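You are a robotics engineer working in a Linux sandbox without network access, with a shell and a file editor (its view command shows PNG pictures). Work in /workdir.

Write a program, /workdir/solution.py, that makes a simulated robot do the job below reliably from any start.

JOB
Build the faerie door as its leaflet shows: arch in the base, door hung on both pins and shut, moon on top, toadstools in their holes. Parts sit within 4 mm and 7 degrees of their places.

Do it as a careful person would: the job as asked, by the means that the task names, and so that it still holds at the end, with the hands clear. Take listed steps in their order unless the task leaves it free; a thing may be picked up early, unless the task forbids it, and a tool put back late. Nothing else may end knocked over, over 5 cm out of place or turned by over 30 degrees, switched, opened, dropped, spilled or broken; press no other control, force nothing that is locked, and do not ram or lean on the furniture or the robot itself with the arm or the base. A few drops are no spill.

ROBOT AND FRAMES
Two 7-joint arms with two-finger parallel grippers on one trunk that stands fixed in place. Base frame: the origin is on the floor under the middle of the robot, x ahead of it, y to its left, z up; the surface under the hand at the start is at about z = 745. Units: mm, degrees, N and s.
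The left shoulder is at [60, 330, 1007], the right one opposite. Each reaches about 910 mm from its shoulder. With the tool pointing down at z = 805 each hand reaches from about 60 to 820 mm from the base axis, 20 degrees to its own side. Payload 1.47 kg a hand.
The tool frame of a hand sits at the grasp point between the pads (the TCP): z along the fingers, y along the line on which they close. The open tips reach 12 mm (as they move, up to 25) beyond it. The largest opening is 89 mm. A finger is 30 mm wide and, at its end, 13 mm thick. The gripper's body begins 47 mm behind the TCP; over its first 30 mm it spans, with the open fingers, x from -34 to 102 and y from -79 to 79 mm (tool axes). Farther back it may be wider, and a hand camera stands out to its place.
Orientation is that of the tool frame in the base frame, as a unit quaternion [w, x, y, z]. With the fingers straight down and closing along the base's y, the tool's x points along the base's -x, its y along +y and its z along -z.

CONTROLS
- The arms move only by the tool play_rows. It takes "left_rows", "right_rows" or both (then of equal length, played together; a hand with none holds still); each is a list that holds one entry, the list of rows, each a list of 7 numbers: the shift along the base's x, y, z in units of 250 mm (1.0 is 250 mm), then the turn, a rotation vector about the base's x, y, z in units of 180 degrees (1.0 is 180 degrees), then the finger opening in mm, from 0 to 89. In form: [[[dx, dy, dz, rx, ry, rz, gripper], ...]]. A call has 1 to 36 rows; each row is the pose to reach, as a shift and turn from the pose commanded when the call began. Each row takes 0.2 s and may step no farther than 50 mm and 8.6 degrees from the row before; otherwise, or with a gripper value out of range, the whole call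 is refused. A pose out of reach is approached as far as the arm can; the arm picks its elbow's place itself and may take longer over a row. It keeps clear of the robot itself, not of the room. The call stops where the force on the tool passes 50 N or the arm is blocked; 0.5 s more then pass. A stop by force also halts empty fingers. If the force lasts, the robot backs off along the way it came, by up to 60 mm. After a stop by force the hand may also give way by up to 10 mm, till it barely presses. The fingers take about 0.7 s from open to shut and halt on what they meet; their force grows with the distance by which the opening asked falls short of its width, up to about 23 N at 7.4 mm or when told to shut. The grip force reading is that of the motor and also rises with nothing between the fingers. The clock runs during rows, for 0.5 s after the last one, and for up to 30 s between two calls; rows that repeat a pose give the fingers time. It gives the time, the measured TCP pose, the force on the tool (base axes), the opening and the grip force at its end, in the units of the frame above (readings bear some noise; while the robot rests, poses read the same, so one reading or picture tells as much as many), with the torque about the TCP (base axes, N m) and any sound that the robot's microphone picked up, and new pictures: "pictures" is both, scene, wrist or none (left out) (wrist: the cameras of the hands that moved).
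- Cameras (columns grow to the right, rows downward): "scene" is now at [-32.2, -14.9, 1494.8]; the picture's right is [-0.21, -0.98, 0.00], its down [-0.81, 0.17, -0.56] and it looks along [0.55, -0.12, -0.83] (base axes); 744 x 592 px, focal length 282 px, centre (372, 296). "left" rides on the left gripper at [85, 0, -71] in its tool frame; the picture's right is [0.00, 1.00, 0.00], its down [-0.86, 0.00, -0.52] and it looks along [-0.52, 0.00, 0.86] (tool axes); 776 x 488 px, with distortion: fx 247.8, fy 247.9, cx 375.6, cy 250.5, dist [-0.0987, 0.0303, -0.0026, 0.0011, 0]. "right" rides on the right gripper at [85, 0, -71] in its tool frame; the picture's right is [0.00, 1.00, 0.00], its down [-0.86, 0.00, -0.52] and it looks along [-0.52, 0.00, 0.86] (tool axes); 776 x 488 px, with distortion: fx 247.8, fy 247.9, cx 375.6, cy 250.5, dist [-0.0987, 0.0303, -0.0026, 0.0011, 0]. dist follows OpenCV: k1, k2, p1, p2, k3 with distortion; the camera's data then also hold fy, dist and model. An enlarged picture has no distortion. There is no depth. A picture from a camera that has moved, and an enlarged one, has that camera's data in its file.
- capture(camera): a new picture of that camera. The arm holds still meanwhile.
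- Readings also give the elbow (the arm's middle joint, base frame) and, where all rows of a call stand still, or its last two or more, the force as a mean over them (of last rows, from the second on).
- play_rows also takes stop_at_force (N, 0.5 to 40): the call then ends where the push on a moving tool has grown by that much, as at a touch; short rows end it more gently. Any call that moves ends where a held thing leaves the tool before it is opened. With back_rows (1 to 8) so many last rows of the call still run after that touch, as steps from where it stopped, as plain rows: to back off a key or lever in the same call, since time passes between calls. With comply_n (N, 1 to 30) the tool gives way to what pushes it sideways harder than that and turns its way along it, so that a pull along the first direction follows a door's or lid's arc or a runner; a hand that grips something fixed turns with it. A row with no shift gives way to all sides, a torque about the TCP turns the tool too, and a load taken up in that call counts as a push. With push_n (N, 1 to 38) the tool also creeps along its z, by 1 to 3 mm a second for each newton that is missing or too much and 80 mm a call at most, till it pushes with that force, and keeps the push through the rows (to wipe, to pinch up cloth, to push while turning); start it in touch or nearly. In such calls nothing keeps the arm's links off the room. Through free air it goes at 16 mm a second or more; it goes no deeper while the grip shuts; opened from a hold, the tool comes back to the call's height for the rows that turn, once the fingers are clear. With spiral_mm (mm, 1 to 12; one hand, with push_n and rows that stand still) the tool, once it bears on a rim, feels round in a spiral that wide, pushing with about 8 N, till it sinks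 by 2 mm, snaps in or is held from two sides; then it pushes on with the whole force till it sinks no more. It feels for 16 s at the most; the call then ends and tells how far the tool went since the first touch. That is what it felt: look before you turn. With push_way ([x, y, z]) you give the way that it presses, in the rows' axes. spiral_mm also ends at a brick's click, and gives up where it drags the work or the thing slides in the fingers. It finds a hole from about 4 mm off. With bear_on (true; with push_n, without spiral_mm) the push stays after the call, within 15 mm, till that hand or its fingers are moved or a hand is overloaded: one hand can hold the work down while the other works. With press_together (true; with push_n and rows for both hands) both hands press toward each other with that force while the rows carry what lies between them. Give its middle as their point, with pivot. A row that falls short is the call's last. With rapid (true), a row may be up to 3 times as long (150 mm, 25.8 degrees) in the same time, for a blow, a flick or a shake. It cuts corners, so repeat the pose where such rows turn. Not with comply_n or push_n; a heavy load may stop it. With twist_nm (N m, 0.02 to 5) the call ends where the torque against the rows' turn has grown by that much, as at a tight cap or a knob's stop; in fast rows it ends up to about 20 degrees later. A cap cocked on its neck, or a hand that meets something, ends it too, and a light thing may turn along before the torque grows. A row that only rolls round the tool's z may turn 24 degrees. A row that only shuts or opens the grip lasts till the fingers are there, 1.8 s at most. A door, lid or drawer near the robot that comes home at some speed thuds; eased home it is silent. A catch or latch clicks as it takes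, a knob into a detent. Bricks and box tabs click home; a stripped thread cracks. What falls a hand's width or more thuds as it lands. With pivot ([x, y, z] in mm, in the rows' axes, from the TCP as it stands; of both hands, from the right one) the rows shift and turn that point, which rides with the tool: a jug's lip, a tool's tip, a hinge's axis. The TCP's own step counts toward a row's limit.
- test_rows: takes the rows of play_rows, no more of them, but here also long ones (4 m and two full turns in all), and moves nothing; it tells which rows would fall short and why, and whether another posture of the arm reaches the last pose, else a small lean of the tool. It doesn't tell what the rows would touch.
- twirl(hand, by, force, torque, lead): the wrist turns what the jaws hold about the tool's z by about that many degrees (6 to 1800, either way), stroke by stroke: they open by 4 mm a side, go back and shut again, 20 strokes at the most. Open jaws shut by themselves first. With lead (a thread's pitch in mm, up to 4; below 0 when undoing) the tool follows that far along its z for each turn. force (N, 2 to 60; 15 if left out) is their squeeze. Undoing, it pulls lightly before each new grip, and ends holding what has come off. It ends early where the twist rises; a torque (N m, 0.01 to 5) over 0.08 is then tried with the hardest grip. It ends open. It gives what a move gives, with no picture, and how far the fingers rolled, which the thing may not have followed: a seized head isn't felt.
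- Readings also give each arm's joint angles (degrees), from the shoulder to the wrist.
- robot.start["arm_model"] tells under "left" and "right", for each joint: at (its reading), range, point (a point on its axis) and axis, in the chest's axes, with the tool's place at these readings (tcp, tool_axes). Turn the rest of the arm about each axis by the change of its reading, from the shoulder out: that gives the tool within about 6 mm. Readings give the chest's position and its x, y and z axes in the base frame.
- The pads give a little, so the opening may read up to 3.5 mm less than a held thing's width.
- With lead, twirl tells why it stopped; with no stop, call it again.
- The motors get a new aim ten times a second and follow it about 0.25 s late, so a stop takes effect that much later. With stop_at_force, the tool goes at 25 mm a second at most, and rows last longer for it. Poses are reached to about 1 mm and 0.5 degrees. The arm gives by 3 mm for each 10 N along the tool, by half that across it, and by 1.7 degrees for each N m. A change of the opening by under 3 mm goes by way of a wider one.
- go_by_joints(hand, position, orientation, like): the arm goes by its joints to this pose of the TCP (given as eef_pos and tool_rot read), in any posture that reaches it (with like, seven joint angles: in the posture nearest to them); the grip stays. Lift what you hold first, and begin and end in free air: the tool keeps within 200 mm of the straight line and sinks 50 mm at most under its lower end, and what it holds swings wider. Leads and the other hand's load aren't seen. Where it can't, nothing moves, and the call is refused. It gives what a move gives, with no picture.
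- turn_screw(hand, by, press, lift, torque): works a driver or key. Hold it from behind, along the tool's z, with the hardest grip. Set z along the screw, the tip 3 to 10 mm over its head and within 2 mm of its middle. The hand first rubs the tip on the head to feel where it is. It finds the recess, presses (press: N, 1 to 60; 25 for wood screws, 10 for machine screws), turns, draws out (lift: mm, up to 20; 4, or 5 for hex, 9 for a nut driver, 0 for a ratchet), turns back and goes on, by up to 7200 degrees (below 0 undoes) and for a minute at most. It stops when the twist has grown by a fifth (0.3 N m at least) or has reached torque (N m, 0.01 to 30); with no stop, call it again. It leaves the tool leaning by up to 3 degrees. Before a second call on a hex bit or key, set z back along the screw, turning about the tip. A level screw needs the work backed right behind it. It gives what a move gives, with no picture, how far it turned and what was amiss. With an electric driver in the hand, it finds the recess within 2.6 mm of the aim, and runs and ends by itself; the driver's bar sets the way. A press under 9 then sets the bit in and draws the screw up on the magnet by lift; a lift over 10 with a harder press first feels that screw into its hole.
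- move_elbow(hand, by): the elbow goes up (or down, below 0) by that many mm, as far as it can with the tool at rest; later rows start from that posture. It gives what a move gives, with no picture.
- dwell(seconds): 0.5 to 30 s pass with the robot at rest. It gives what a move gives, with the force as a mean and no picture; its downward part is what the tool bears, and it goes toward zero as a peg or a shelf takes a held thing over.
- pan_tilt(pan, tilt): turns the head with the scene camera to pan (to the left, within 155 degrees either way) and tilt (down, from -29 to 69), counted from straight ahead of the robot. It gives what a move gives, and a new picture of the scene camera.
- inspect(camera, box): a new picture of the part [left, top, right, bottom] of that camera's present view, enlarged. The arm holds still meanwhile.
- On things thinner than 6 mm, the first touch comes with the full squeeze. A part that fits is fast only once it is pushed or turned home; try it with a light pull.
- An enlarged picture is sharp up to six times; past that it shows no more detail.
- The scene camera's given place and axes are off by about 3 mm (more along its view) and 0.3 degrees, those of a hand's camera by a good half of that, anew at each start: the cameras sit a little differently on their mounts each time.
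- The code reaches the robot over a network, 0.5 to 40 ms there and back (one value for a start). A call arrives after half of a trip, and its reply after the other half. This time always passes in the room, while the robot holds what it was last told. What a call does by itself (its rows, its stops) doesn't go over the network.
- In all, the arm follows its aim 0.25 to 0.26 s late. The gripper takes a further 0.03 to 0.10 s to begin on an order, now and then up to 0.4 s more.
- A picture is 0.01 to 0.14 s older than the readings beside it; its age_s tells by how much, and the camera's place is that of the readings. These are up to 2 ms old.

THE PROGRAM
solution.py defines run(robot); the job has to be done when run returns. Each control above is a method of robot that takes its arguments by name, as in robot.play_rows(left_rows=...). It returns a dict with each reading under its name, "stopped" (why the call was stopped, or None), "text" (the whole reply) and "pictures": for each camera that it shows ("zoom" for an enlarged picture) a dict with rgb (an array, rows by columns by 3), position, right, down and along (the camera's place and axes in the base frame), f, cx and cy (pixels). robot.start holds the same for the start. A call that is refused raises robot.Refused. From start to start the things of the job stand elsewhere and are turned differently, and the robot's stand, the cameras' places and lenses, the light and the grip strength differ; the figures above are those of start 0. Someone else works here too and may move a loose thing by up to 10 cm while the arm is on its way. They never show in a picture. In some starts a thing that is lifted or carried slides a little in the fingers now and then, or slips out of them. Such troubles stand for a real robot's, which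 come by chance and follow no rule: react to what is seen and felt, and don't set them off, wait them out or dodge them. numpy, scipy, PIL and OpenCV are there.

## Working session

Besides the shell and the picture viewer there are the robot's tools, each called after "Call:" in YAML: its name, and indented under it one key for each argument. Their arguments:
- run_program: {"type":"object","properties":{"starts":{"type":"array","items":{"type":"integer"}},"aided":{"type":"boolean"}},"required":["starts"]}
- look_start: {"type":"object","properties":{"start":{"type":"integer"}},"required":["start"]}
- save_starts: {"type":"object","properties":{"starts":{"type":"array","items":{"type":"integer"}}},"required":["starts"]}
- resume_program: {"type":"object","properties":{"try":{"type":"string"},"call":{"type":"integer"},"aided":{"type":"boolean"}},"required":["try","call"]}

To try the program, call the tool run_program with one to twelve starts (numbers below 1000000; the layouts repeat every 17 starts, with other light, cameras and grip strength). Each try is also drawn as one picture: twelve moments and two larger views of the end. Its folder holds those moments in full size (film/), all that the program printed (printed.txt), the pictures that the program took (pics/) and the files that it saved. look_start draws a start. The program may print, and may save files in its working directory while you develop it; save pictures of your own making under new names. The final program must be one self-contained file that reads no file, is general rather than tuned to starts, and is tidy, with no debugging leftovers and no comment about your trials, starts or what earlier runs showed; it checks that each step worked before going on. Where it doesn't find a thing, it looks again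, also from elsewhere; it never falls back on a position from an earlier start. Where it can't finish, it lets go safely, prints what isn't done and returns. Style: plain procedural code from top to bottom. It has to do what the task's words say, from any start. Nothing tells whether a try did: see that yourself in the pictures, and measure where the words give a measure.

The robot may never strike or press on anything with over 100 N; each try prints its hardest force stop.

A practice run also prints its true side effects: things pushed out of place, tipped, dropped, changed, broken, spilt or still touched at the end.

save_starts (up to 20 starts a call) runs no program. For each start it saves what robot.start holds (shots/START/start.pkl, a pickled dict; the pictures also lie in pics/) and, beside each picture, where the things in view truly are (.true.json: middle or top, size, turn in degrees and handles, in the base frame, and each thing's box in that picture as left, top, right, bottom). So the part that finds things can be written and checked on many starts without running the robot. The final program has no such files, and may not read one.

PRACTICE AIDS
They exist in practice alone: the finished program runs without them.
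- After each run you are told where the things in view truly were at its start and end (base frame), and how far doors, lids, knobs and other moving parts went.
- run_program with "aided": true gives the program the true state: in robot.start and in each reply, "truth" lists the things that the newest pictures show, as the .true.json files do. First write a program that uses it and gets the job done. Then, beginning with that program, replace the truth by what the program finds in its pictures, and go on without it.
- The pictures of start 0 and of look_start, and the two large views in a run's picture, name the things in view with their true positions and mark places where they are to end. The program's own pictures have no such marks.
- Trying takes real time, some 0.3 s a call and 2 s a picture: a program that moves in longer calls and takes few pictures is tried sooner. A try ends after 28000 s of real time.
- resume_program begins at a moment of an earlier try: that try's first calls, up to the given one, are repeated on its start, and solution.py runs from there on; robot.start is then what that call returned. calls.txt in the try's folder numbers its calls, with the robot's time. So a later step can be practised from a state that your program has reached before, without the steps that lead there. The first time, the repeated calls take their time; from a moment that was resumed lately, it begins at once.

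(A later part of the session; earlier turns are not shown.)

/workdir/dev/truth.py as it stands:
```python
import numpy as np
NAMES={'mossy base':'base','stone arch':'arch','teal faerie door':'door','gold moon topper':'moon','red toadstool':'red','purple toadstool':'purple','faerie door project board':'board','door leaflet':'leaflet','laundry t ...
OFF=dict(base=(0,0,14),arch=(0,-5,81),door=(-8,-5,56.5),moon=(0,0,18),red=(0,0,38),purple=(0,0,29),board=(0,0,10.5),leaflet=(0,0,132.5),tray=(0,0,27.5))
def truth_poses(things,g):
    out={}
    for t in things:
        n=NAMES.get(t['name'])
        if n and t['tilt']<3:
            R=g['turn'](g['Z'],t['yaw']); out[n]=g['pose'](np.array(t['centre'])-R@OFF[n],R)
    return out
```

```bash
cd /workdir && cat dev/src/70_job.py
```

```text
# ---------------------------------------------------------------- handling parts

# The arch would rock along with a spiral, so its pins are felt for by taps at these offsets.
PROBES = [1.8 * turn(Z, bearing) @ X for bearing in (0, 180, 60, 240, 120, 300)]


def set_grip(hand, opening):
    play(hand, [tool(hand)] * 6, opening)


def take(hand, name, grasp):
    """Checks from just over the part that it is still there, then grips and lifts it."""
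    clear = clear_of(name, grasp['T'])
    if not travel(hand, WORLD[name] @ clear, opened(grasp['width'])):
        raise Setback(f'there is no clear path to the {name}')
    T, sure = measure(name, WORLD[name], [photograph(hand, corners(name))], (4, 2, 1), (2, 2, 0.1, 0.1, 0.1, 1))
    if sure < 0.25 or np.linalg.norm(corners(name, T) - corners(name), axis=1).max() > 4:
        raise Setback(f'the {name} is not where it was')
    WORLD[name] = T
    settle(hand, T @ clear @ pose((0, 0, 10)))
    if feel(hand, T @ grasp['T'], 4, 4):
        play(hand, [tool(hand) @ pose((0, 0, -1))])
    elif apart(tool(hand), T @ grasp['T'])[0] > 0.8:
        settle(hand, T @ grasp['T'], stop_at_force=4)
    if apart(tool(hand), T @ grasp['T'])[0] < 4:
        set_grip(hand, 0)
    if abs(STATE[hand + '_grip_width'] - grasp['width'] + 1) > 4:
        set_grip(hand, opened(grasp['width']))
        follow(hand, line(tool(hand), T @ clear, 8))
        raise Setback(f'the fingers did not close on the {name}')
    offset = (inverse(tool(hand)) @ WORLD.pop(name) @ grasp['T'])[:3, 3]
    HELD[hand] = name, shifted(inverse(grasp['T']), offset * (1, 0, 1))
    up = shifted(tool(hand), 25 * Z)
    follow(hand, line(tool(hand), up, 4) + line(up, shifted(tool(hand), (freed(name, T) - T)[:3, 3]), 6))


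def side_views(hand, host, points):
    """Pictures from the head and the idle hand, each set right by the host in it."""
    around = np.vstack([points, corners(host).clip(points.min(axis=0) - 110, points.max(axis=0) + 110)])
    shots = [photograph(camera, around, 10) for camera in ('scene', other_hand(hand))]
    return [shot for shot in shots if align(shot, host, (5, 2.5, 1.5), 0.5)[1] > 0.25]


def measure_hold(hand, host):
    """Sees how the part sits in the fingers now; it may have slid or turned between the pads. Gives by how much."""
    name, hold = HELD[hand]
    frame, shape, before = tool(hand), SHAPES[name], tool(hand) @ hold
    shots = [photograph(hand, corners(name, before), 15)] + side_views(hand, host, corners(name, before))
    doubt = (6, 0.7, 6, 3 if 'round' in shape else 0.7, 5, 0.7)
    Rs = np.array([turn(frame[:3, 1], spin) for spin in RANDOM.normal(0, 12, 200)])
    ps = frame[:3, 3] + Rs @ (before - frame)[:3, 3] + RANDOM.normal(0, 7, (200, 2)) @ frame[:3, [0, 2]].T
    guesses = climb(shape, Rs @ before[:3, :3], ps, shots, in_the_way(name), frame[:3, [0, 2]].T, frame[:3, [1]].T)
    found = [measure(name, guess, shots, (5, 2.5, 1.2, 1), doubt, frame[:3, :3])
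             for guess in [before] + [T for T, _ in guesses]]
    T, sure = max(found, key=lambda candidate: candidate[1] - 0.004 * min(sum(apart(candidate[0], before)), 15))
    if sure > 0.2:
        HELD[hand] = name, inverse(frame) @ T
    return np.linalg.norm(corners(name, frame @ HELD[hand][1]) - corners(name, before), axis=1).max()


def host_in_place(hand, host):
    """A look from the carrying hand at what its part goes into. Gives whether that is still there."""
    if host != 'board':
        return measure_host(host, [photograph(hand, corners(host), 8)])
    around = apply(tool(hand) @ HELD[hand][1], list(product((-130, 130), (-130, 130), (0,))))
    measure_host(host, [photograph(hand, around, 8)])
    return True


def carrying(hand, T):
    """The tool's pose that puts the held part at T."""
    return T @ inverse(HELD[hand][1])


def grasp_now(hand):
    return dict(T=inverse(HELD[hand][1]), width=STATE[hand + '_grip_width'])


def line_up(hand, goal):
    """Brings the part just over its seat, looking again after each large correction."""
    name, felt = HELD[hand][0], ('arch',) * (goal['host'] == 'arch')
    for _ in range(3):
        slid = measure_hold(hand, goal['host'])
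        if slid < 3:
            break
        if slid > 8 and not can_put(hand, name, grasp_now(hand), goal, ignore=('clutter', *felt), extra=-2):
            raise Setback(f'the {name} has slid too far in the fingers')
        settle(hand, carrying(hand, raised(goal, 14, 1)), stop_at_force=5)
    if goal['aside'].any():
        feel(hand, carrying(hand, raised(goal, 11, 1)), 4, 5)
        feel(hand, carrying(hand, raised(goal, 11)), 4, 5)
        measure_hold(hand, goal['host'])
    settle(hand, carrying(hand, raised(goal, 4)), stop_at_force=5)


def lower(hand, goal, grope):
    """Lowers the part by touch; with grope, it feels round for the seat from the rim. Gives whether it went in."""
    name, host, depth = HELD[hand][0], goal['host'], goal['depth']
    seat = carrying(hand, raised(goal, -depth))
    below = shifted(seat, -2.5 * Z)

    def height():
        return tool(hand)[2, 3] - seat[2, 3]

    feel(hand, below, 1.5, 3)
    if not depth:
        return True
    rough, grope = height() > 1.5, grope and abs(height() - depth) < 3
    if grope and host != 'arch':
        play(hand, [tool(hand)] * 2, push_n=5, spiral_mm=3, push_way=[0, 0, -1])
    for aside in PROBES if grope and host == 'arch' else ():
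        if height() > depth - 3:
            up, over = shifted(tool(hand), 4 * Z), shifted(seat, aside + (height() + 4) * Z)
            play(hand, [up, up, over, over] + line(over, shifted(below, aside), 1.5), stop_at_force=3)
    if 1.5 < height() <= depth - 3:
        feel(hand, shifted(tool(hand), -(height() + 2.5) * Z), 1, 8)
    if rough:
        host_in_place(hand, host)
    measure_hold(hand, host)
    T = tool(hand) @ HELD[hand][1]
    return on_pins(T) if goal['aside'].any() else sits(name, T, goal)


def lift_out(hand, goal):
    up = shifted(tool(hand), Z * max(carrying(hand, raised(goal, 10))[2, 3] - tool(hand)[2, 3], 3))
    follow(hand, line(tool(hand), up, 3) + line(up, carrying(hand, raised(goal, 14, 1)), 4, 2))


def let_go(hand):
    name, hold = HELD.pop(hand)
    WORLD[name] = tool(hand) @ hold
    set_grip(hand, opened(STATE[hand + '_grip_width']))
    follow(hand, line(tool(hand), WORLD[name] @ clear_of(name, inverse(hold)), 8))


def put(hand, goal):
    """Carries the held part to a goal and seats it there."""
    name, host = HELD[hand][0], goal['host']
    for attempt in range(5):
        over = carrying(hand, raised(goal, 22, 1))
        if apart(tool(hand), over)[0] > 15 and not travel(hand, over):
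            raise Setback(f'there is no clear path for the {name}')
        if not host_in_place(hand, host):
            if not locate(host) or (host in PARTS and not at_home(host)):
                raise Setback(f'the {host} is not in its place')
            continue
        line_up(hand, goal)
        if lower(hand, goal, attempt > 0):
            return let_go(hand)
        lift_out(hand, goal)
    raise Setback(f'the {name} does not go in')


def put_down(hand):
    """Frees the hand safely: the part goes back to a stand or onto the board, or else straight down."""
    (name, hold), grasp = HELD[hand], grasp_now(hand)
    goals = sum(beds(name, tool(hand) @ hold), stands(name))
    goals.sort(key=lambda goal: lean_cost(raised(goal, 0) @ grasp['T']) + goal['cost'])
    goal = next((goal for goal in goals if can_put(hand, name, grasp, goal)), None)
    try:
        if goal:
            put(hand, goal)
    finally:
        if hand in HELD:
            height = corners(name, tool(hand) @ HELD[hand][1])[:, 2].min() - WORLD['table'][2, 3]
            feel(hand, shifted(tool(hand), -height * Z), 3, 4)
            let_go(hand)


def door_pushes():
    """Ways to push the door with the closed fingers, all the way or else half of it.

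    Gives the hand, the door's angles on the way, and the tool's pose on the door.
    """
    start, fingers = max(door_angle(), 0), hand_shape(0)['corners']
    whole = np.r_[np.arange(start + 12, 12, -4), np.arange(12, -3.1, -1.5)]
    hands = sorted(HANDS, key=lambda hand: hand != nearest_hand(WORLD['door'][:3, 3]))
    for angles, spins in product((whole, whole[whole > start / 2]), ((90, -90), (0, 180))):
        for away, along, spin in product((10, 25, 0, 40), (0, 20, -20, 35, -35), spins):
            R = turn(X, away) @ turn(Y, along) @ turn(Z, spin) @ DOWN
            tips = fingers[fingers[:, 2] > 10] @ R.T
            contact = pose((5 - tips[:, 0].mean(), -2.9 - tips[:, 1].max(), 88 - tips[:, 2].min()), R)
            path = [WORLD['arch'] @ hung(a) @ contact for a in angles]
            coming, going = ([shifted(T, height * Z) for height in (45, 22, 0)] for T in (path[0], path[-1]))
            for hand in hands:
                if can_pass(hand, coming, 0) and can_pass(hand, path[::2] + going[::-1], 0, ignore=('door',)):
                    yield hand, angles, contact


def shut_door():
    """Eases the door shut, which also sets a forward leaning arch upright."""
    for hand, angles, contact in door_pushes():
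        arches = [WORLD['arch'] if a > 12 else upright(WORLD['arch']) for a in angles]
        sweep = [arch @ hung(a) @ contact for arch, a in zip(arches, angles)]
        if travel(hand, shifted(sweep[0], 45 * Z), 0):
            if not feel(hand, sweep[0], 5, 5):
                play(hand, sweep, stop_at_force=4)
                WORLD.update(arch=arches[-1], door=arches[-1] @ hung(max(angles[-1], 0)))
            off = shifted(tool(hand), -10 * (tool(hand) @ inverse(contact))[:3, 1])
            return follow(hand, line(tool(hand), off, 4) + line(off, shifted(off, 45 * Z), 10))
    raise Setback('no hand can reach the front of the door')


# ---------------------------------------------------------------- the job

def done(name, ajar=2.5):
    """Whether a part is in its place, with the arch upright and the door open by less than ajar."""
    if not at_home(name):
        return False
    straight = name not in ('arch', 'door') or angle(WORLD['arch'][:3, 2], Z) < 1.5
    return straight and (name != 'door' or -4 < door_angle() < ajar)


def next_move(name, tried):
    """Home if that can be done; else to where the part is easier to take, or a neighbour out of its way.

    Gives the part to move, and the hand, grasp and goal for it.
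    """
    both_ends = np.vstack([corners(name), corners(name, raised(homes(name)[0], 0))])
    if least_gap(SHAPES['tray'], WORLD['tray'], both_ends, 100) < 70:
        find_tray()
    plan = first_plan(name, ways_home(name) + ways_to_stand(name), tried)
    if plan:
        return name, *plan
    moved = [mover for mover, _, _ in tried]
    for mover in sorted([name] * (not standing(name)) + neighbours(name), key=moved.count):
        if mover != name and not locate(mover):
            continue
        plan = first_plan(mover, ways_to_stand(mover) * (mover != name) + ways_to_lie(mover), tried)
        if plan:
            return mover, *plan
    plan = plan_move(name, homes(name), tried, ignore=('clutter',))
    if plan is None:
        raise Setback(f'there is no way to move the {name}')
    return name, *plan


def recover():
    for hand in HANDS:
        try:
            if hand in HELD:
                put_down(hand)
            go_up(hand)
        except Setback as setback:
            print(setback)


def fit_part(name):
    """Does one step of the leaflet, and looks at the result. Gives whether it is done."""
    host, tried, pushes = homes(name)[0]['host'], [], 0
    for _ in range(14):
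        try:
            if (host in PARTS and not at_home(host) and not fit_part(host)) or not locate(name):
                break
            if done(name, 1.3 if pushes < 2 else 2.5):
                return True
            if name in ('arch', 'door') and at_home('door'):
                pushes += 1
                shut_door()
                continue
            mover, hand, grasp, goal = next_move(name, tried)
            tried.append((mover, hand, grasp['kind']))
            take(hand, mover, grasp)
            put(hand, goal)
        except Setback as setback:
            print(f'{name}: {setback}')
            recover()
    return False


def prepare():
    """Parks the arms, finds everything and calibrates the cameras."""
    WORLD.update(table=pose((480, -40, 745)), walls=pose())
    for hand in sorted(HANDS, key=lambda hand: apart(tool(hand), PARKED[hand])[0]):
        park(hand)
    find_furniture()
    WORLD['unknown'] = WORLD['table']
    calibrate()
    WORLD.update({name: raised(stands(name)[0], -12) for name in ('arch', 'door')})
    WORLD['tray'] = pose(WORLD['board'][:3, 3] - 450 * Y, turn(Z, -90))  # as near as it can stand, till it is measured
    survey()


def unfinished():
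    """A last look at the whole; gives the parts that are not as the leaflet shows."""
    shots = close_views('arch', (25, 25, 25), 60)
    check_host('arch', shots)
    doubtful = []
    for name in PARTS:
        T, sure = measure(name, WORLD[name], shots, (4, 2, 1.5), (3,) * 6)
        WORLD[name] = T if sure > 0.3 else WORLD[name]
        if sure <= 0.3 or not done(name):
            doubtful.append(name)
    return doubtful


def touch_up():
    """Sets right what has shifted meanwhile, till a look at the whole shows nothing amiss. Gives what is not done."""
    for _ in range(3):
        doubtful = unfinished()
        left = [name for name in doubtful if not fit_part(name)]
        if left or not doubtful:
            break
    return left


def run(robot):
    STATE.update(robot.start, robot=robot)
    GRIP.update(left=89.0, right=89.0)
    MOUNT.update({hand: inverse(tool(hand)) @ camera_pose(robot.start['pictures'][hand]) for hand in HANDS})
    MOUNT['scene'] = pose()
    left = list(PARTS)
    try:
        prepare()
        while left and fit_part(left[0]):
            left.pop(0)
        if not left:
            left = touch_up()
        for hand in HANDS:
            park(hand)
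    except Setback as setback:
        print(setback)
        recover()
    print('Not done: ' + ', '.join(left) if left else 'The faerie door is built.')
```

```bash
cd /workdir && cat dev/src/60_planning.py
```

```text
# ---------------------------------------------------------------- choosing grasps and places

# Ways to hold each part: the middle between the pads, the closing axis, the width, how far the tips best reach
# past the middle, how far the hand may lean about that axis from over the part's top, and a cost.
GRIPS = dict(arch=[((0, 0, 139), Y, 16, 24, 40, 0), ((45, 0, 65), X, 22, 9, 180, 10),
                   ((-45, 0, 62), X, 22, 9, 180, 15)],
             door=[((0, 0, 98), Y, 6, 18, 40, 0), ((0, 0, 47), X, 74, 6, 180, 10)],
             moon=[((0, 0, 7), Y, 14, 4, 120, 0), ((0, 0, 22), Y, 11, 10, 180, 6), ((0, 0, 30), X, 40, 18, 180, 6)],
             red=[((0, 0, 62.7), X, 48, 16, 180, 0), ((0, 0, 34), X, 14, 8, 180, 15)],
             purple=[((0, 0, 48), X, 36, 16, 180, 0), ((0, 0, 22), X, 10.4, 7, 180, 15)])
# The turns from upright at which each part lies still, or sinks onto its side when let go.
LYING = dict(arch=[-90 * X, 86 * X], door=[-90 * X, 90 * X], moon=[-92 * X, 92 * X, 66 * Y, -66 * Y],
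             red=[74 * X, 90 * X], purple=[74 * X, 90 * X])


@lru_cache(maxsize=None)
def grasps(name):
    """All tool poses in a part's frame that put enough of the pads on it."""
    found, skin = [], SHAPES[name]['skin']
    for grip, (middle, axis, width, best_depth, most_lean, cost) in enumerate(GRIPS[name]):
        side, tip = (skin[:, :3] - middle) @ axis, fingertip(width)
        touch = (abs(abs(side) - width / 2) < 0.8) & (np.sign(side) * (skin[:, 3:6] @ axis) > 0.8)
        leans, depths, variants = range(-most_lean, most_lean + 1, 10), range(best_depth, -7, -2), []
        for lean, depth, aside in product(leans, depths, (0, -5, 5, -9, 9, -13, 13)):
            R = turn(axis, lean) @ np.array([np.cross(axis, -Z), axis, -Z]).T
            T = pose(middle + R @ (aside, 0, depth - tip), R)
            x, _, z = apply(inverse(T), skin[touch, :3]).T
            covered = ((abs(x) < 15) & (z < tip - 0.7) & (z > tip - 37)).sum()
            variants.append((T, covered, lean, 0.3 * (best_depth - depth + abs(aside))))
        most = max(covered for _, covered, _, _ in variants)
        for (T, covered, lean, penalty), spin in product(variants, (0, 180)):
            T = T @ pose(R=turn(Z, spin))
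            hinges_unseen = name in ('arch', 'door') and T[0, 0] > 0.5
            if covered > (0.08 if name == 'door' and grip else 0.25) * most:
                found.append(dict(T=T, width=width, kind=(grip, lean, spin),
                                  cost=cost + penalty + 30 * (1 - covered / most) + 12 * hinges_unseen))
    return sorted(found, key=lambda grasp: grasp['cost'])


def hung(degrees):
    """The door on its pins and opened so far, in the arch's frame."""
    return pose(HINGE_ON_ARCH, turn(Z, -degrees)) @ pose(-HINGE_ON_DOOR)


def berth(host, seat, depth, aside=(0, 0, 0), cost=0):
    """A part's seat in a host's frame. It is lowered by depth, after coming in from aside."""
    return dict(host=host, seat=seat, depth=depth, aside=np.array(aside, float), cost=cost)


def homes(name):
    """Where the leaflet has each part."""
    if name == 'arch':
        return [berth('base', pose((0, 32, 13.7)), 14.3)]
    if name == 'door':
        return [berth('arch', hung(a), 15.5, (0, -20, 0), 0.1 * abs(a - 70)) for a in range(50, 111, 10)]
    if name == 'moon':
        return [berth('arch', pose((0, 0, 153), turn(Z, spin)), 8.5) for spin in (0, 180)]
    hole = (68, -26, 13) if name == 'red' else (-73.9, -28, 13)
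    return [berth('base', pose(hole, turn(Z, spin)), 15) for spin in range(0, 360, 20)]


def on_board(name, lean):
    """The roomiest spots on the board for a part that leans so, best with its top towards the robot."""
    R, spots = turn(lean), np.array(list(product(range(-170, 171, 34), range(-100, 101, 25))))
    middle, lowest = R @ SHAPES[name]['middle'], (SHAPES[name]['corners'] @ R.T)[:, 2].min()
    taken = np.vstack([apply(inverse(WORLD['board']) @ WORLD[n], SHAPES[n]['points'])
                       for n in (*PARTS, 'base', 'board') if n in WORLD and n != name])
    taken = taken[taken[:, 2] > 12]
    clear = (np.linalg.norm(spots[:, None] - taken[:, :2], axis=2) - 0.3 * taken[:, 2]).min(axis=1)
    return [berth('board', pose((*spots[i], 9), turn(Z, spin)) @ pose((-middle[0], -middle[1], -lowest), R), 0,
                  cost=0.15 * (clear.max() - clear[i]) + 6 * (1 + (turn(Z, spin) @ R)[1, 2]))
            for i in np.argsort(-clear)[:10] for spin in range(0, 360, 30)]


def stands(name):
    """Where a part can stand upright, to be taken anew."""
    if name == 'moon':
        return on_board(name, 0 * X)
    spot = dict(arch=(-130, 70, 9), door=(-130, -40, 9), red=(100, -95.2, 9), purple=(170, -95.2, 9))[name]
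    spins = range(0, 360, 20 if 'round' in SHAPES[name] else 180)
    return [berth('board', pose(spot, turn(Z, spin)), 12) for spin in spins]


def beds(name, T):
    """Where a part can lie: a list of places for each way of lying, the least turn from T first."""
    leans = sorted(LYING[name], key=lambda lean: angle(turn(lean)[2], T[2, :3]))
    return [on_board(name, lean) for lean in leans]


def raised(goal, height, aside=0):
    """A part's pose at a height over the mouth of its seat."""
    return WORLD[goal['host']] @ shifted(goal['seat'], Z * (goal['depth'] + height) + aside * goal['aside'])


def freed(name, T):
    """Where a part is lifted to first: up, and the door also out from over the pins."""
    near_pins = (name == 'door' and 'arch' in WORLD
                 and np.linalg.norm(apply(T, HINGE_ON_DOOR) - apply(WORLD['arch'], HINGE_ON_ARCH)) < 25)
    return shifted(T, 25 * Z - (20 * WORLD['arch'][:3, 1] if near_pins else 0))


def clear_of(name, grasp):
    """The tool's pose in the part's frame when drawn back till the fingers are clear of it."""
    x, _, z = apply(inverse(grasp), SHAPES[name]['points']).T
    return grasp @ pose((0, 0, z[abs(x) < 25].min() - 45))


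def opened(width):
    return min(89, width + 14)


def can_pass(hand, poses, opening, **options):
    """Whether the arm can pass through all the poses with room to spare."""
    q = None
    for T in poses:
        q = posture(hand, T, q)
        if q is None or room(hand, T, q, opening, **options) < 0:
            return False
    return True


def fits_hand(name, grasp):
    """Whether nothing but the pads would touch the part."""
    points, width = apply(inverse(grasp['T']), SHAPES[name]['points']), grasp['width']
    return all(least_gap(hand_shape(round(opening)), pose((0, 0, -back)), points) > least
               for opening, back, least in ((width + 2, 0, 0.5), (opened(width), 0, 2), (opened(width), 20, 2)))


def can_take(hand, name, T, grasp, ignore=(), extra=0):
    at, clear, options = T @ grasp['T'], T @ clear_of(name, grasp['T']), dict(ignore=(name, *ignore), extra=extra)
    return (can_pass(hand, [at, between(at, clear, 0.4), clear], opened(grasp['width']), **options)
            and can_pass(hand, [at, shifted(at, 25 * Z), freed(name, T) @ grasp['T']], grasp['width'], **options))


def can_put(hand, name, grasp, goal, ignore=(), extra=0):
    seat, options = raised(goal, -goal['depth']), dict(load=(name, inverse(grasp['T'])), extra=extra)
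    coming = [raised(goal, height, aside) @ grasp['T'] for height, aside in ((5, 0), (11, 0), (11, 1), (22, 1))]
    return (can_take(hand, name, seat, grasp, ignore, extra)
            and can_pass(hand, [seat @ grasp['T']], grasp['width'], ignore=(name, goal['host'], *ignore), **options)
            and can_pass(hand, coming, grasp['width'], ignore=(name, *ignore), **options))


def lean_cost(tools):
    lean = np.degrees(np.arccos(np.clip(-tools[..., 2, 2], -1, 1)))
    return np.where(lean < 82, 0.3 * lean + 0.006 * lean ** 2, np.inf)


def stretch(hand, tools):
    """A cost for wrists far from the shoulder, or very near it."""
    wrists = tools[..., :2, 3] - 250 * tools[..., :2, 2]
    distance = np.linalg.norm(wrists - shoulder(hand)[:2], axis=-1)
    return np.where(distance > 790, np.inf, 0.04 * abs(distance - np.clip(distance, 340, 540)))


def lowest_tip(T, width):
    tips = [(x, y * (width / 2 + 6), fingertip(width) - z)
            for x, z in ((-16, 2.5), (-13.5, 0), (13.5, 0), (16, 2.5)) for y in (-1, 1)]
    return apply(T, tips)[:, 2].min()


def same_poses(name):
    """The poses in which a part would look just as it does."""
    T = WORLD[name]
    if 'round' not in SHAPES[name]:
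        return [T]
    level = unit(np.cross(Z, T[:3, 2]))
    T = pose(T[:3, 3], np.array([level, np.cross(T[:3, 2], level), T[:3, 2]]).T) if angle(T[:3, 2], Z) > 1 else T
    return [T @ pose(R=turn(Z, spin)) for spin in range(0, 180, 15)]


def candidate_moves(name, goals, tried):
    """The (hand, part's pose, grasp) choices that keep the tips off the ground, and each one's cost for each goal."""
    floor, seats = corners(name)[:, 2].min(), np.array([raised(goal, -goal['depth']) for goal in goals])
    mouth = seats[0, 2, 3] + goals[0]['depth'] if seats[0, 2, 2] > 0.9 else WORLD['board'][2, 3] + 9
    choices, costs = [], []
    for T in same_poses(name):
        kinds = []
        for grasp in grasps(name):
            at, there, width = T @ grasp['T'], seats @ grasp['T'], grasp['width']
            if (at[2, 2] > -0.3 or there[0, 2, 2] > -0.1 or kinds.count(grasp['kind']) > 1
                    or lowest_tip(at, width) < floor + 0.8 or lowest_tip(there[0], width) < mouth + 1.5):
                continue
            kinds.append(grasp['kind'])
            turning = np.degrees(np.arccos(np.clip((there[:, :3, :3] * at[:3, :3]).sum(axis=(1, 2)) / 2 - 0.5, -1, 1)))
            cost = grasp['cost'] + lean_cost(at) + lean_cost(there) + 0.02 * turning + [goal['cost'] for goal in goals]
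            for hand in HANDS:
                choices.append((hand, T, grasp))
                costs.append(cost + stretch(hand, at) + stretch(hand, there) + 2 * parked(hand)
                             + (0, 8, np.inf)[tried.count((name, hand, grasp['kind']))])
    return choices, np.reshape(costs, (-1, len(goals)))


def can_carry(hand, name, T, grasp, goal):
    """Whether there is a clear path for a part from T to over a goal."""
    start, end = freed(name, T) @ grasp['T'], raised(goal, 22, 1) @ grasp['T']
    q0, q1, lying = posture(hand, start), posture(hand, end), WORLD.pop(name)
    load = name, inverse(grasp['T'])
    path = q0 is not None and q1 is not None and route(hand, start, q0, end, q1, grasp['width'], load)
    WORLD[name] = lying
    return bool(path)


def plan_move(name, goals, tried, most=500, **options):
    """The easiest hand and grasp that take a part from where it is to one of the goals, or None."""
    choices, costs = candidate_moves(name, goals, tried)
    takes, puts, routes = {}, {}, 0
    for row, column in zip(*np.unravel_index(np.argsort(costs, axis=None), costs.shape)):
        (hand, T, grasp), goal = choices[row], goals[column]
        ending = hand, id(grasp), column
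        if costs[row, column] > most or len(takes) + len(puts) > 2000 or routes > 12:
            break
        if row not in takes and puts.get(ending, True):
            takes[row] = fits_hand(name, grasp) and can_take(hand, name, T, grasp, **options)
        if takes.get(row) and ending not in puts:
            puts[ending] = can_put(hand, name, grasp, goal, **options)
        if takes.get(row) and puts[ending]:
            routes += 1
            if can_carry(hand, name, T, grasp, goal):
                WORLD[name] = T
                takes[row] = way_to(hand, T @ clear_of(name, grasp['T']), opened(grasp['width']))
                if takes[row]:
                    return hand, grasp, goal
    return None


def first_plan(name, ways, tried):
    """The plan for the first of the (goals, options) ways that has one, or None."""
    return next(filter(None, (plan_move(name, goals, tried, **options) for goals, options in ways)), None)


def ways_home(name):
    return [(homes(name), options) for options in (dict(extra=6, most=30), dict(extra=2, most=45), {})]


def ways_to_stand(name):
    return [] if standing(name) else [(stands(name), options) for options in (dict(extra=6, most=70), {})]


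def ways_to_lie(name):
    return [(goals, options) for options in (dict(extra=3), {}, dict(ignore=('clutter',)))
            for goals in beds(name, WORLD[name])]


def standing(name):
    """Whether a part is in its rack; the moon has none, and stands on the board."""
    if name != 'moon':
        return any(sits(name, WORLD[name], goal) for goal in stands(name))
    T = inverse(WORLD['board']) @ WORLD[name]
    return T[2, 2] > 0.99 and abs(T[2, 3] - 9) < 3


def neighbours(name):
    """The parts still to come that lie loose near a part or near its place, nearest first."""
    spots = np.array([apply(WORLD[name], SHAPES[name]['middle']), raised(homes(name)[0], 0)[:3, 3]])
    later = [n for n in PARTS[PARTS.index(name) + 1:] if n in WORLD and not at_home(n)]
    distance = {n: np.linalg.norm((spots - apply(WORLD[n], SHAPES[n]['middle']))[:, :2], axis=1).min() for n in later}
    return sorted((n for n in later if distance[n] < 150), key=distance.get)


def sits(name, T, goal):
    """Whether a part at T is in a goal's seat; beside it, the part would stand higher."""
    seat = raised(goal, -goal['depth'])
    x, y, z = (inverse(seat) @ T)[:3, 3]
    turned = angle(T[:3, 2], seat[:3, 2]) if 'round' in SHAPES[name] else apart(T, seat)[1]
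    return np.hypot(x, y) < 5 and -4 < z < 2.8 and turned < 6.5


def on_pins(T):
    """Whether the door at T would be down on both pins."""
    rings = np.outer((22, 72), Z)
    misses = apply(T, HINGE_ON_DOOR + rings) - apply(WORLD['arch'], HINGE_ON_ARCH + rings)
    return np.linalg.norm(misses, axis=1).max() < 3.8


def door_angle():
    """How far the door stands open."""
    door = inverse(WORLD['arch']) @ WORLD['door']
    return -np.degrees(np.arctan2(door[1, 0], door[0, 0]))


def at_home(name):
    if name not in WORLD or homes(name)[0]['host'] not in WORLD:
        return False
    return on_pins(WORLD[name]) if name == 'door' else any(sits(name, WORLD[name], goal) for goal in homes(name))
```

```bash
cd /workdir && cat dev/src/40_arms.py; cat dev/off.py; sed -n 236,322p runs/025_start47/log.txt | cut -c1-200 | grep -v plan_move
```

```text
# ---------------------------------------------------------------- arms

HANDS = ('left', 'right')
DOWN = np.diag([-1.0, 1, -1])
# An idle hand waits here, out of the way and with its camera on the work.
PARKED = dict(left=pose((390, 400, 1170), turn(Z, -75) @ DOWN @ turn(Y, -38)),
              right=pose((370, -330, 1170), turn(Z, 55) @ DOWN @ turn(Y, -36)))
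LOWEST_JOINTS = np.array([-170, -110, -1, 15, -165, 14, -167])
HIGHEST_JOINTS = np.array([170, 110, 1, 163, 165, 160, 167])
# How near a hand may come to each thing.
MARGINS = dict(table=0.7, board=0.7, base=1, arch=1, door=2, moon=3, red=3, purple=3, leaflet=6, tray=7,
               clutter=0, walls=0, unknown=0)

STATE = {}  # the robot, and its newest readings
GRIP = {}   # the opening last asked of each hand
HELD = {}   # for a hand that holds a part: its name, and its pose in the tool frame
WORLD = {}  # the pose of each thing and zone


class Setback(Exception):
    """A step did not go as planned."""


def command(control, **arguments):
    try:
        reply = getattr(STATE['robot'], control)(**arguments)
    except STATE['robot'].Refused as refusal:
        raise Setback(f'{control} was refused: {refusal}')
    STATE.update(reply)
    return reply


def tool(hand):
    w, x, y, z = STATE[hand + '_tool_rot']
    return pose(STATE[hand + '_eef_pos'], Rotation.from_quat([x, y, z, w]).as_matrix())


def joints(hand):
    return np.array(STATE[hand + '_joint angles'], float)


def other_hand(hand):
    return HANDS[hand == 'left']


def forward(hand, q):
    """The tool's pose, and a point on and the direction of each joint's axis."""
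    model = STATE['arm_model'][hand]
    R, p = np.array(STATE['chest axes'], float).T, np.array(STATE['chest position'], float)
    points, axes = [], []
    for point, axis, change in zip(np.array(model['point']), np.array(model['axis']), q - model['at']):
        points.append(R @ point + p)
        axes.append(R @ axis)
        R = R @ turn(axis, change)
        p = points[-1] - R @ point
    return pose(R @ model['tcp'] + p, R @ np.array(model['tool_axes']).T), np.array(points), np.array(axes)


def shoulder(hand):
    return STATE['chest position'] + np.array(STATE['arm_model'][hand]['point'][0]) @ STATE['chest axes']


def solve(hand, T, q):
    """Joint angles near q that bring the tool to T with the elbow upright, or None."""
    free = np.array([1, 1, 0, 1, 1, 1, 1])
    q = q * free + (q[2], 0, 0, 0, 0, 0, 0)
    for _ in range(20):
        now, points, axes = forward(hand, q)
        error = np.r_[(T[:3, 3] - now[:3, 3]) / 300, cv2.Rodrigues(T[:3, :3] @ now[:3, :3].T)[0].ravel()]
        if np.linalg.norm(error) < 0.003:
            return q
        J = np.r_[np.cross(axes, now[:3, 3] - points).T / 300, axes.T] * free
        step = J.T @ np.linalg.solve(J @ J.T + 0.002 * np.eye(6), error)
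        q = q + np.degrees(step) * min(1, 0.5 / abs(step).max())
    return None


def posture(hand, T, near=None):
    """Like solve, but within the joints' ranges, or at least no farther out of them than near."""
    if near is None:
        _, points, axes = forward(hand, np.zeros(7))
        x, y, _ = apply(T, (0, 0, -250)) - points[0]
        near = np.array([np.degrees(np.arctan2(y, x)) * axes[0, 2], 0, 0, 105, 0, 75, 0])
        now, _, axes = forward(hand, near)
        twist = now[:3, :3].T @ T[:3, :3]
        spin = np.degrees(np.arctan2(twist[1, 0] - twist[0, 1], twist[0, 0] + twist[1, 1])) * (axes[6] @ now[:3, 2])
        q = solve(hand, T, near + (0, 0, 0, 0, 0, 0, spin))
        q = q if q is None else (q + 180) % 360 - 180
    else:
        q = solve(hand, T, near)
    lowest, highest = np.minimum(LOWEST_JOINTS, near - 1), np.maximum(HIGHEST_JOINTS, near + 1)
    return q if q is not None and (q > lowest).all() and (q < highest).all() else None


def arm_balls(hand, q):
    """Centres and radii of balls that cover the forearm and wrist (the first eight), the upper arm and the hand."""
    T, points, _ = forward(hand, q)
    forearm = [points[3] + share * (points[5] - points[3]) for share in np.linspace(0, 1, 6)]
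    wrist = apply(T, [(0, 0, -265), (0, 0, -200)])
    rest = [points[1], (points[1] + points[3]) / 2, *apply(T, [(0, 0, -90), (75, 0, -90), (0, 0, -10)])]
    return np.array([*forearm, *wrist, *rest]), np.array([80, 75, 70, 65, 65, 65, 60, 55, 80, 75, 95, 45, 65])


@lru_cache(maxsize=None)
def parked_balls(hand):
    return arm_balls(hand, posture(hand, PARKED[hand]))


def room(hand, T, q, opening, load=None, ignore=(), extra=0):
    """How many mm the arm, the hand and its load have to spare, up to 25. Loose parts get an extra margin."""
    fingers, (balls, radii) = hand_shape(round(opening)), arm_balls(hand, q)
    theirs, their_radii = parked_balls(other_hand(hand))
    spare = (np.linalg.norm(balls[:, None] - theirs, axis=2) - radii[:, None] - their_radii).min()
    own = apply(T, fingers['points'])
    carried = apply(T @ load[1], SHAPES[load[0]]['points']) if load else np.zeros((0, 3))
    for name, place in WORLD.items():
        shape = SHAPES[name]
        if name in ignore or spare < 0:
            continue
        gap = min(least_gap(shape, place, carried), (gaps(shape, apply(inverse(place), balls[:8])) - radii[:8]).min())
        if shape['radius'] < 100:
            gap = min(gap, least_gap(fingers, T, apply(place, shape['points'])))
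        else:
            gap = min(gap, least_gap(shape, place, own))
        spare = min(spare, gap - MARGINS[name] - extra * (name in ('moon', 'red', 'purple')))
    return min(spare, 25.0)


def line(A, B, step=25.0, degrees=7.0):
    distance, turned = apart(A, B)
    count = int(max(distance / step, turned / degrees)) + 1
    return [between(A, B, (i + 1) / count) for i in range(count)]


def route(hand, start, q0, end, q1, opening, load=None):
    """A low path with room to spare between two poses: up, across and down. None if there is none."""
    first, last = (dict(T=T, q=q, spare=room(hand, T, q, opening, load), cost=0) for T, q in ((start, q0), (end, q1)))

    def walk(poses, q, wanted):
        for T in poses:
            before, q = q, posture(hand, T, q)
            if q is None or abs(q - before).max() > 30:
                return None
            spare = room(hand, T, q, opening, load)
            if spare < wanted(T):
                return None
        return dict(T=T, q=q, spare=spare)

    def tops(foot):
        found = [foot]
        for inward in (0, 0.5):
            way, top = Z + inward * unit((shoulder(hand) - foot['T'][:3, 3]) * (1, 1, 0)), foot
            for rise in (30, 65, 110, 160, 220, 290):
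                poses = line(top['T'], shifted(foot['T'], rise * way))
                top = walk(poses, top['q'], lambda T: min(foot['spare'] - 1.5, 6))
                if top is None or top['T'][2, 3] > 1200:
                    break
                found.append(dict(top, cost=rise * (1 + inward)))
        return found

    def across(a, b):
        def wanted(T):
            return min([16] + [top['spare'] - 1.5 + 0.15 * np.linalg.norm((T - top['T'])[:3, 3]) for top in (a, b)])
        count = int(max(apart(a['T'], b['T'])[0] / 25, abs(b['q'] - a['q']).sum() / 7)) + 1
        qs = np.linspace(a['q'], b['q'], count + 1)[1:]
        points = np.linspace(a['T'][:3, 3], b['T'][:3, 3], count + 1)[1:]
        poses = [pose(p, forward(hand, q)[0][:3, :3]) for p, q in zip(points[:-1], qs)] + [b['T']]
        likely = all(walk([poses[i]], qs[i], wanted) for i in {count // 2, count // 4, 3 * count // 4})
        return poses if likely and walk(poses, a['q'], wanted) else None

    direct = min(first['spare'], last['spare']) > 6 and across(first, last)
    if direct:
        return direct
    pairs = product(tops(first), tops(last))
    for a, b in sorted(pairs, key=lambda pair: sum(top['cost'] - 12 * min(top['spare'], 16) for top in pair)):
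        poses = across(a, b)
        if poses:
            return line(start, a['T'], 18) + [a['T']] + poses + [b['T']] + line(b['T'], end, 14)
    return None


def play(hand, poses, opening=None, **options):
    """Moves through the poses. Gives why it stopped early, or None."""
    GRIP[hand] = GRIP[hand] if opening is None else float(opening)
    for first in range(0, len(poses), 36):
        start = tool(hand)
        rows, last = [], start
        for T in poses[first:first + 36]:
            last = line(last, T, 48, 8.4)[0]
            rows.append([*((last[:3, 3] - start[:3, 3]) / 250).tolist(),
                         *(turn_vector(last[:3, :3] @ start[:3, :3].T) / 180).tolist(), GRIP[hand]])
        reply = command('play_rows', **{hand + '_rows': [rows]}, **options)
        empty = 'left the tool' in str(reply['stopped']) or reply[hand + '_grip_width'] < 2
        if hand in HELD and GRIP[hand] == 0 and empty:
            raise Setback(f'the {HELD.pop(hand)[0]} left the fingers')
        if reply['stopped']:
            return reply['stopped']
    return None


def follow(hand, poses, opening=None):
    stopped = play(hand, poses + 3 * poses[-1:], opening)
    distance, turned = apart(tool(hand), poses[-1])
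    if stopped or distance > 8 or turned > 4:
        raise Setback(f'the {hand} arm did not get there ({stopped})')


def settle(hand, T, **options):
    """A short straight move, corrected till the tool reads T as nearly as the joints allow."""
    for _ in range(3):
        stopped = play(hand, line(tool(hand), T, 4 if options else 12, 3), **options)
        distance, turned = apart(tool(hand), T)
        if stopped or (distance < 0.8 and turned < 0.5):
            return stopped
    return None


def feel(hand, T, step, force):
    """Goes straight to T in short steps, but no farther than a touch. Gives whether it touched."""
    return bool(play(hand, line(tool(hand), T, step, 2), stop_at_force=force))


def swing(hand, T):
    """Goes to T by the joints, with the elbow upright. For free air only."""
    x, y, z, w = Rotation.from_matrix(T[:3, :3]).as_quat().tolist()
    like = posture(hand, T)
    command('go_by_joints', hand=hand, position=T[:3, 3].tolist(), orientation=[w, x, y, z],
            like=(joints(hand) if like is None else like).tolist())


def parked(hand):
    return max(apart(tool(hand), PARKED[hand])) < 10


def way_to(hand, T, opening):
    """How the hand and its load get to T: the pose to swing out to if it is parked, and the path on; or None."""
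    q1, load, start = posture(hand, T), HELD.get(hand), tool(hand)
    if q1 is None:
        return None
    if parked(hand):
        ready = posture(hand, pose((440, 110 if hand == 'left' else -110, WORLD['table'][2, 3] + 340), DOWN))
        q0 = np.r_[ready[:6], q1[6]]
        start = forward(hand, q0)[0]
    else:
        q0 = solve(hand, start, joints(hand))
    width = STATE[hand + '_grip_width'] if load else opening
    poses = route(hand, start, joints(hand) if q0 is None else q0, T, q1, width, load)
    return poses and (start, poses)


def travel(hand, T, opening=89):
    """Takes the hand and its load to T, with the other arm out of the way. Gives whether there was a clear path."""
    way = way_to(hand, T, opening)
    if way:
        park(other_hand(hand))
        if parked(hand):
            swing(hand, way[0])
        follow(hand, way[1], None if hand in HELD else opening)
        sag = forward(hand, posture(hand, T))[1][3, 2] - forward(hand, joints(hand))[1][3, 2]
        if sag > 35:
            command('move_elbow', hand=hand, by=float(sag))
    return bool(way)


def go_up(hand):
    """Takes the hand up till it is over everything on the table, and towards its shoulder where it would not reach."""
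    T, height = tool(hand), WORLD['table'][2, 3] + 270
    if T[2, 3] < height - 5:
        inward = unit((shoulder(hand) - T[:3, 3]) * (1, 1, 0))
        path = line(T, shifted(T, -min(height - T[2, 3], 30) * T[:3, 2]), 8)
        while path[-1][2, 3] < height - 5:
            steps = [shifted(path[-1], 20 * Z + mm * inward) for mm in (0, 10, 20, 30, 40)]
            postures = [solve(hand, step, joints(hand)) for step in steps]
            path.append(next((step for step, q in zip(steps, postures) if q is not None and q[3] > 40), steps[-1]))
        play(hand, path)


def park(hand):
    if not parked(hand):
        go_up(hand)
        swing(hand, PARKED[hand])
"""offline helpers"""
import sys,pickle,glob,time
sys.path.insert(0,'/workdir/dev')
exec(''.join(open(f).read() for f in sorted(glob.glob('/workdir/dev/src/[123]*.py'))))
from truth import *
np.set_printoptions(suppress=True,precision=2,linewidth=170)
def qT(pr): return pose(pr[0],pr[1])
def white_of(p):
    s=mk(p,np.ones(3))
    g=np.array([(x,y,745) for x in range(250,650,10) for y in range(-400,400,10)],float)
    px=project(s,g)[0];px=px[framed(s,px)].round().astype(int);v=s['rgb'][px[:,1],px[:,0]]
    v=v[v.min(1)>.75*v.max(1)];return np.median(v[v.sum(1)>np.percentile(v.sum(1),40)],0)
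def mk(p,white,cal=np.eye(4)):
    C=np.array([p['right'],p['down'],p['along']]).T;u,_,vt=np.linalg.svd(C)
    hands=[]
    if 'L' in p: hands=[(hand_shape(round(p['wl'])),qT(p['L'])),(hand_shape(round(p['wr'])),qT(p['R']))]
    return dict(rgb=cv2.GaussianBlur(p['rgb'].astype('f4'),(0,0),0.8)/np.float32(white),camera=pose(p['position'],u@vt)@cal,f=p['f'],centre=np.array([p['cx'],p['cy']])-.5,maps={},hands=hands)
def show(shot,items,scale=1,others=(),crop=False):
    im=(np.clip(shot['rgb']*.7,0,1)**.75*255).astype('u1')[...,::-1].copy()
    im=cv2.resize(im,None,fx=scale,fy=scale,interpolation=cv2.INTER_CUBIC);allp=[]
    for shape,T in items:
        m=match_edges(shape,T,shot,1.5,others)
        if not m: continue
        miss,w,pts,_=misfits(m,T,.6)
        px=(project(shot,pts)[0]+.5)*scale-.5;allp.append(px)
        for (u,v),ww,b in zip(px,w,m['border']):
            cv2.circle(im,(int(u*8),int(v*8)),8,((0,255,0) if ww>.25 else (0,0,255)) if b else (255,160,0),-1,cv2.LINE_AA,3)
    if crop and allp:
        p=np.vstack(allp);a=np.maximum(p.min(0)-15,0).astype(int);b=(p.max(0)+15).astype(int);im=im[a[1]:b[1],a[0]:b[0]]
    return im
def sheet(ims,cols,out='/tmp/a.png',w=600,h=450):
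    M=np.zeros((h*((len(ims)+cols-1)//cols),w*cols,3),'u1')
    for k,i in enumerate(ims):
        s=min(w/i.shape[1],h/i.shape[0]);i=cv2.resize(i,(int(i.shape[1]*s),int(i.shape[0]*s)),interpolation=cv2.INTER_AREA if s<1 else cv2.INTER_CUBIC)
        M[h*(k//cols):h*(k//cols)+i.shape[0],w*(k%cols):w*(k%cols)+i.shape[1]]=i
    cv2.imwrite(out,M)
def desc(T): return f"{T[:3,3].round(1)} rv{turn_vector(T[:3,:3]).round(1)}"
def load7(s):
    import json
    d=pickle.load(open(f'/workdir/runs/007_start{s}/out.pkl','rb'))
    W={'scene':white_of(d['scenez']),'left':white_of(d['L10']),'right':white_of(d['R-10'])}
    th=sum([json.load(open(f'/workdir/shots/{s}/pics/000_{c}.true.json'))['things'] for c in ('scene','left','right')],[])
    return d,W,truth_poses(th,globals())
def find_flat(name,shots,z,yaws,others=()):
    shape=SHAPES[name];n=1500
    Rs=Rotation.from_euler('z',RANDOM.uniform(*yaws,(n,1)),degrees=True).as_matrix()
    ps=np.c_[RANDOM.uniform(300,900 if name=='leaflet' else 700,n),RANDOM.uniform(-400,400,n),np.full(n,z)]
    out=[]
    for T,sc in climb(shape,Rs,ps,shots,others,np.array([X,Y]),np.array([Z])):
        for Tw in (T,T@pose(R=turn(Z,180)))[:1+(name=='base')]:
            F,q,_=fit(shape,Tw,shots,(16,8,4,2),(20,20,.3,.03,.03,10),others=others);out.append((q*sc,sc,q,F))
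    return sorted(out,key=lambda o:-o[0])
def load(run,n):
    d=pickle.load(open(f'/workdir/runs/{run}'+f'/shots/{n}.pkl','rb'))
    raw=cv2.imdecode(d['jpg'],1)
    al=glob.glob(f'/workdir/runs/{run}/shots/{n}.align')
    if al: d['camera']=d['camera']@pickle.load(open(al[0],'rb'))
    d.update(rgb=cv2.GaussianBlur(np.float32(raw),(0,0),0.8)/d['white'],maps={},tools=[T for _,T in d['hands']],hands=[(hand_shape(w),T) for w,T in d['hands']]+[(ARM_LINK,T) for T in d.get('links',[])],n=n,raw=raw)
    return d
def fits(run):
    f=open(f'/workdir/runs/{run}'+'/fits.pkl','rb');out=[]
    while 1:
        try: out.append(pickle.load(f))
        except EOFError: return out
189  431s  fit_part -> True
189  431s  fit_part purple 
189  431s   locate purple 
190  437s    play r 28 <387.4,-341.4,919.7 yaw-0.0 z(-0.259,0.000,-0.97)> e [-0.9 -1.8 -1.7] 0.4 F [-0.2 -0.6 -0.5] w 88.3 q [  9 -12 -10 136  -3  71   0]   
192  442s    play r 23 <364.3,-364.8,919.7 yaw-90.0 z(0.000,0.259,-0.97)> e [0.8 1.3 1.8] 0.2 F [-0.1 -0.7 -0.7] w 88.3 q [ -5 -27 -10 150  11  60  70]   
193  443s    measure purple [#75,#76] <365.0,-344.1,744.4 yaw11.6 z(-0.003,0.006,1.00)> sure 0.71 moved [8.7 7.1] 
193  443s    measure purple [#75,#76] <362.8,-343.0,841.0 yaw11.2 z(0.042,-0.016,-1.00)> sure 0.51 moved [6.  9.1] 
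193  443s   locate -> True
194  446s    play r 16 <368.9,-403.5,1019.8 yaw-150.0 z(0.224,0.129,-0.97)> e [-0.3  0.4  0.2] 0.3 F [-0.9 -0.4 -0.5] w 88.3 q [-22 -41   1 146  14  66 124]   
197  455s    play r 46 <531.1,-403.3,1019.8 yaw-30.0 z(-0.224,0.129,-0.97)> e [-0.4  0.5  0.4] 0.2 F [0.  1.  0.7] w 88.3 q [-6 12 -5 92  6 91 18]   
198  456s    search_flat tray -> [None,0] (0.2s)
198  517s    !! next_move there is no way to move the purple
198  517s   recover 
198  517s   locate purple 
199  534s    play r 21 <388.7,-343.4,918.1 yaw-0.0 z(-0.259,0.000,-0.97)> e [ 0.6 -1.  -0.1] 0.2 F [ 0.4 -0.4  0.5] w 88.3 q [ -1 -12  -1 136  -1  71  -2]   
201  540s    play r 23 <365.5,-366.7,918.1 yaw-90.0 z(0.000,0.259,-0.97)> e [-1.   1.   0.8] 0.4 F [ 0.2 -0.5 -0.1] w 88.3 q [-14 -26  -3 150  15  61  66]   
202  541s    measure purple [#79,#80] <365.1,-344.4,744.9 yaw11.6 z(-0.002,0.008,1.00)> sure 0.70 moved [0.6 0.2] 
202  541s    measure purple [#79,#80] <363.9,-341.7,841.7 yaw11.7 z(0.023,-0.048,-1.00)> sure 0.53 moved [2.1 2.7] 
202  541s   locate -> True
203  544s    play r 17 <368.9,-403.5,1019.8 yaw-150.0 z(0.224,0.129,-0.97)> e [ 0.4 -0.7  0.1] 0.3 F [ 0.2 -0.3  0.2] w 88.3 q [-29 -40   6 146  18  67 120]   
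206  553s    play r 44 <531.1,-403.3,1019.8 yaw-30.0 z(-0.224,0.129,-0.97)> e [ 0.1 -0.8 -1. ] 0.2 F [0.  0.1 0. ] w 88.3 q [-14  12   3  92   4  91  18]   
207  554s    search_flat tray -> [<481.8,-535.5,745.0 yaw-94.3 z(-0.000,0.000,1.00)>,0.09] (0.2s)
207  602s    !! next_move there is no way to move the purple
207  602s   recover 
207  602s   locate purple 
208  620s    play r 21 <388.8,-343.6,918.6 yaw-0.0 z(-0.259,0.000,-0.97)> e [0.1 0.1 0.5] 0.5 F [0.  0.8 1.4] w 88.3 q [ -9 -12   6 136   1  71  -2]   
210  624s    play r 24 <365.4,-320.4,918.6 yaw90.0 z(-0.000,-0.259,-0.97)> e [0.1 0.4 0.4] 0.3 F [0.6 0.4 0.1] w 88.3 q [  7 -27   5 151 -15  60 -71]   
211  625s    measure purple [#83,#84] <364.5,-343.6,744.8 yaw11.6 z(0.001,-0.002,1.00)> sure 0.66 moved [1.  0.6] 
211  625s    measure purple [#83,#84] <363.7,-347.3,841.7 yaw11.5 z(0.019,0.077,-1.00)> sure 0.49 moved [4.1 5. ] 
211  625s   locate -> True
212  627s    play r 12 <403.0,-275.5,1019.8 yaw120.0 z(0.129,-0.224,-0.97)> e [-1.  -0.4  0.2] 0.2 F [-0.2  0.1 -0.8] w 88.3 q [ 15 -29   2 137 -14  69 -98]   
214  633s    play r 32 <531.0,-309.6,1019.8 yaw30.0 z(-0.224,-0.129,-0.97)> e [ 0.5  0.5 -1.4] 0.7 F [-0.1 -0.3  0. ] w 88.3 q [  4  10   2  94  -6  89 -24]   
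215  634s    search_flat tray -> [<477.7,-532.5,745.0 yaw-89.9 z(0.000,0.000,1.00)>,0.33] (0.2s)
215  635s   next_move purple -> [purple,right,grasp(0, 10, 180)c0<0.0,-1.4,55.8 yaw-90.0 z(0.000,0.174,-0.98)>,goal(base<-73.9,-28.0,13.0 yaw20.0 z(0.000,0.000,1.00)>)] (10.5s)
215  635s   take right purple grasp(0, 10, 180)c0<0.0,-1.4,55.8 yaw-90.0 z(0.000,0.174,-0.98)> 
216  641s    HEARD heard: thud
216  641s    play r 23 <371.9,-337.3,847.5 yaw41.6 z(-0.131,-0.114,-0.98)> e [0.1 0.1 0.8] 0.6 F [-0.7  0.6 -0.4] w 49.7 q [  3 -14  -1 151  -8  50 -33]   
217  642s    measure purple [#87] <364.5,-343.6,744.8 yaw131.6 z(0.001,-0.002,1.00)> sure 0.00 moved [0. 0.] 
217  642s    !! take the purple is not where it was
217  642s   recover 
218  644s    play r 11 <375.9,-333.8,1017.9 yaw41.0 z(-0.130,-0.113,-0.99)> e [-0.4 -1.9 -0.3] 0.0 F [-0.2 -0.4 -1.1] w 49.7 q [  4 -25   0 132  -6  81 -36]   
218  644s   locate purple 
219  646s    play r 10 <384.1,-331.6,918.5 yaw30.0 z(-0.224,-0.129,-0.97)> e [0.9 2.2 1. ] 0.3 F [ 0.   0.9 -0.6] w 88.1 q [  2 -14   2 138  -6  70 -23]   
221  650s    play r 20 <375.7,-363.4,918.5 yaw-60.0 z(-0.129,0.224,-0.97)> e [-0.8 -0.3 -1.2] 0.2 F [-0.2 -0.5  1. ] w 88.1 q [-11 -18  -2 143  11  66  41]   
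222  651s    measure purple [#88,#89] <364.7,-344.9,745.3 yaw131.5 z(-0.000,0.001,1.00)> sure 0.00 moved [1.4 0.2] 
222  651s    measure purple [#88,#89] <365.7,-345.6,842.9 yaw131.6 z(-0.010,0.009,-1.00)> sure 0.00 moved [2.2 0.6] 
222  651s    search purple -> [<402.7,-362.8,798.5 yaw-40.6 z(0.391,-0.244,-0.89)>,0.86] (0.2s)
223  653s    play r 9 <434.3,-395.6,877.8 yaw-60.0 z(-0.129,0.224,-0.97)> e [ 0.1 -0.5 -0.4] 0.6 F [ 0.   0.6 -0.4] w 88.1 q [-12  -2  -3 134  12  59  38]   
225  657s    play r 19 <442.7,-363.8,877.8 yaw30.0 z(-0.224,-0.129,-0.97)> e [-0.3  0.5  0.3] 0.2 F [-0.6  0.   0.8] w 88.1 q [ -4   0   4 130  -9  62 -26]   
226  657s    measure purple [#90,#91] <402.7,-362.9,798.8 yaw-40.5 z(0.388,-0.241,-0.89)> sure 0.60 moved [0.3 0.3] 
226  658s    measure purple [#90,#91] <442.0,-386.8,713.7 yaw-40.8 z(-0.429,0.255,0.87)> sure 0.38 moved [2.3 2.6] 
226  658s   locate -> True
227  660s    play r 16 <524.2,-336.3,1019.8 yaw60.0 z(-0.129,-0.224,-0.97)> e [ 2.2 -0.8  0.4] 0.3 F [ 0.4  0.  -0.3] w 88.1 q [ -1   4   7 102 -13  82 -52]   
229  665s    play r 35 <396.3,-370.7,1019.8 yaw150.0 z(0.224,-0.129,-0.97)> e [-0.5  1.7 -0.4] 0.4 F [-0.4 -0.3 -0.1] w 88.1 q [   5  -39   -6  146  -13   60 -144]   
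230  666s    search_flat tray -> [<477.2,-528.6,745.0 yaw-89.9 z(-0.000,-0.000,1.00)>,0.35] (0.2s)
230  669s   next_move purple -> [purple,right,grasp(1, -130, 0)c20<0.0,13.5,10.7 yaw-90.0 z(0.000,-0.766,0.64)>,goal(board<-34.6,-49.8,27.0 yaw0.0 z(0.000,-1.000,0.00)>)] (11.9s)
```

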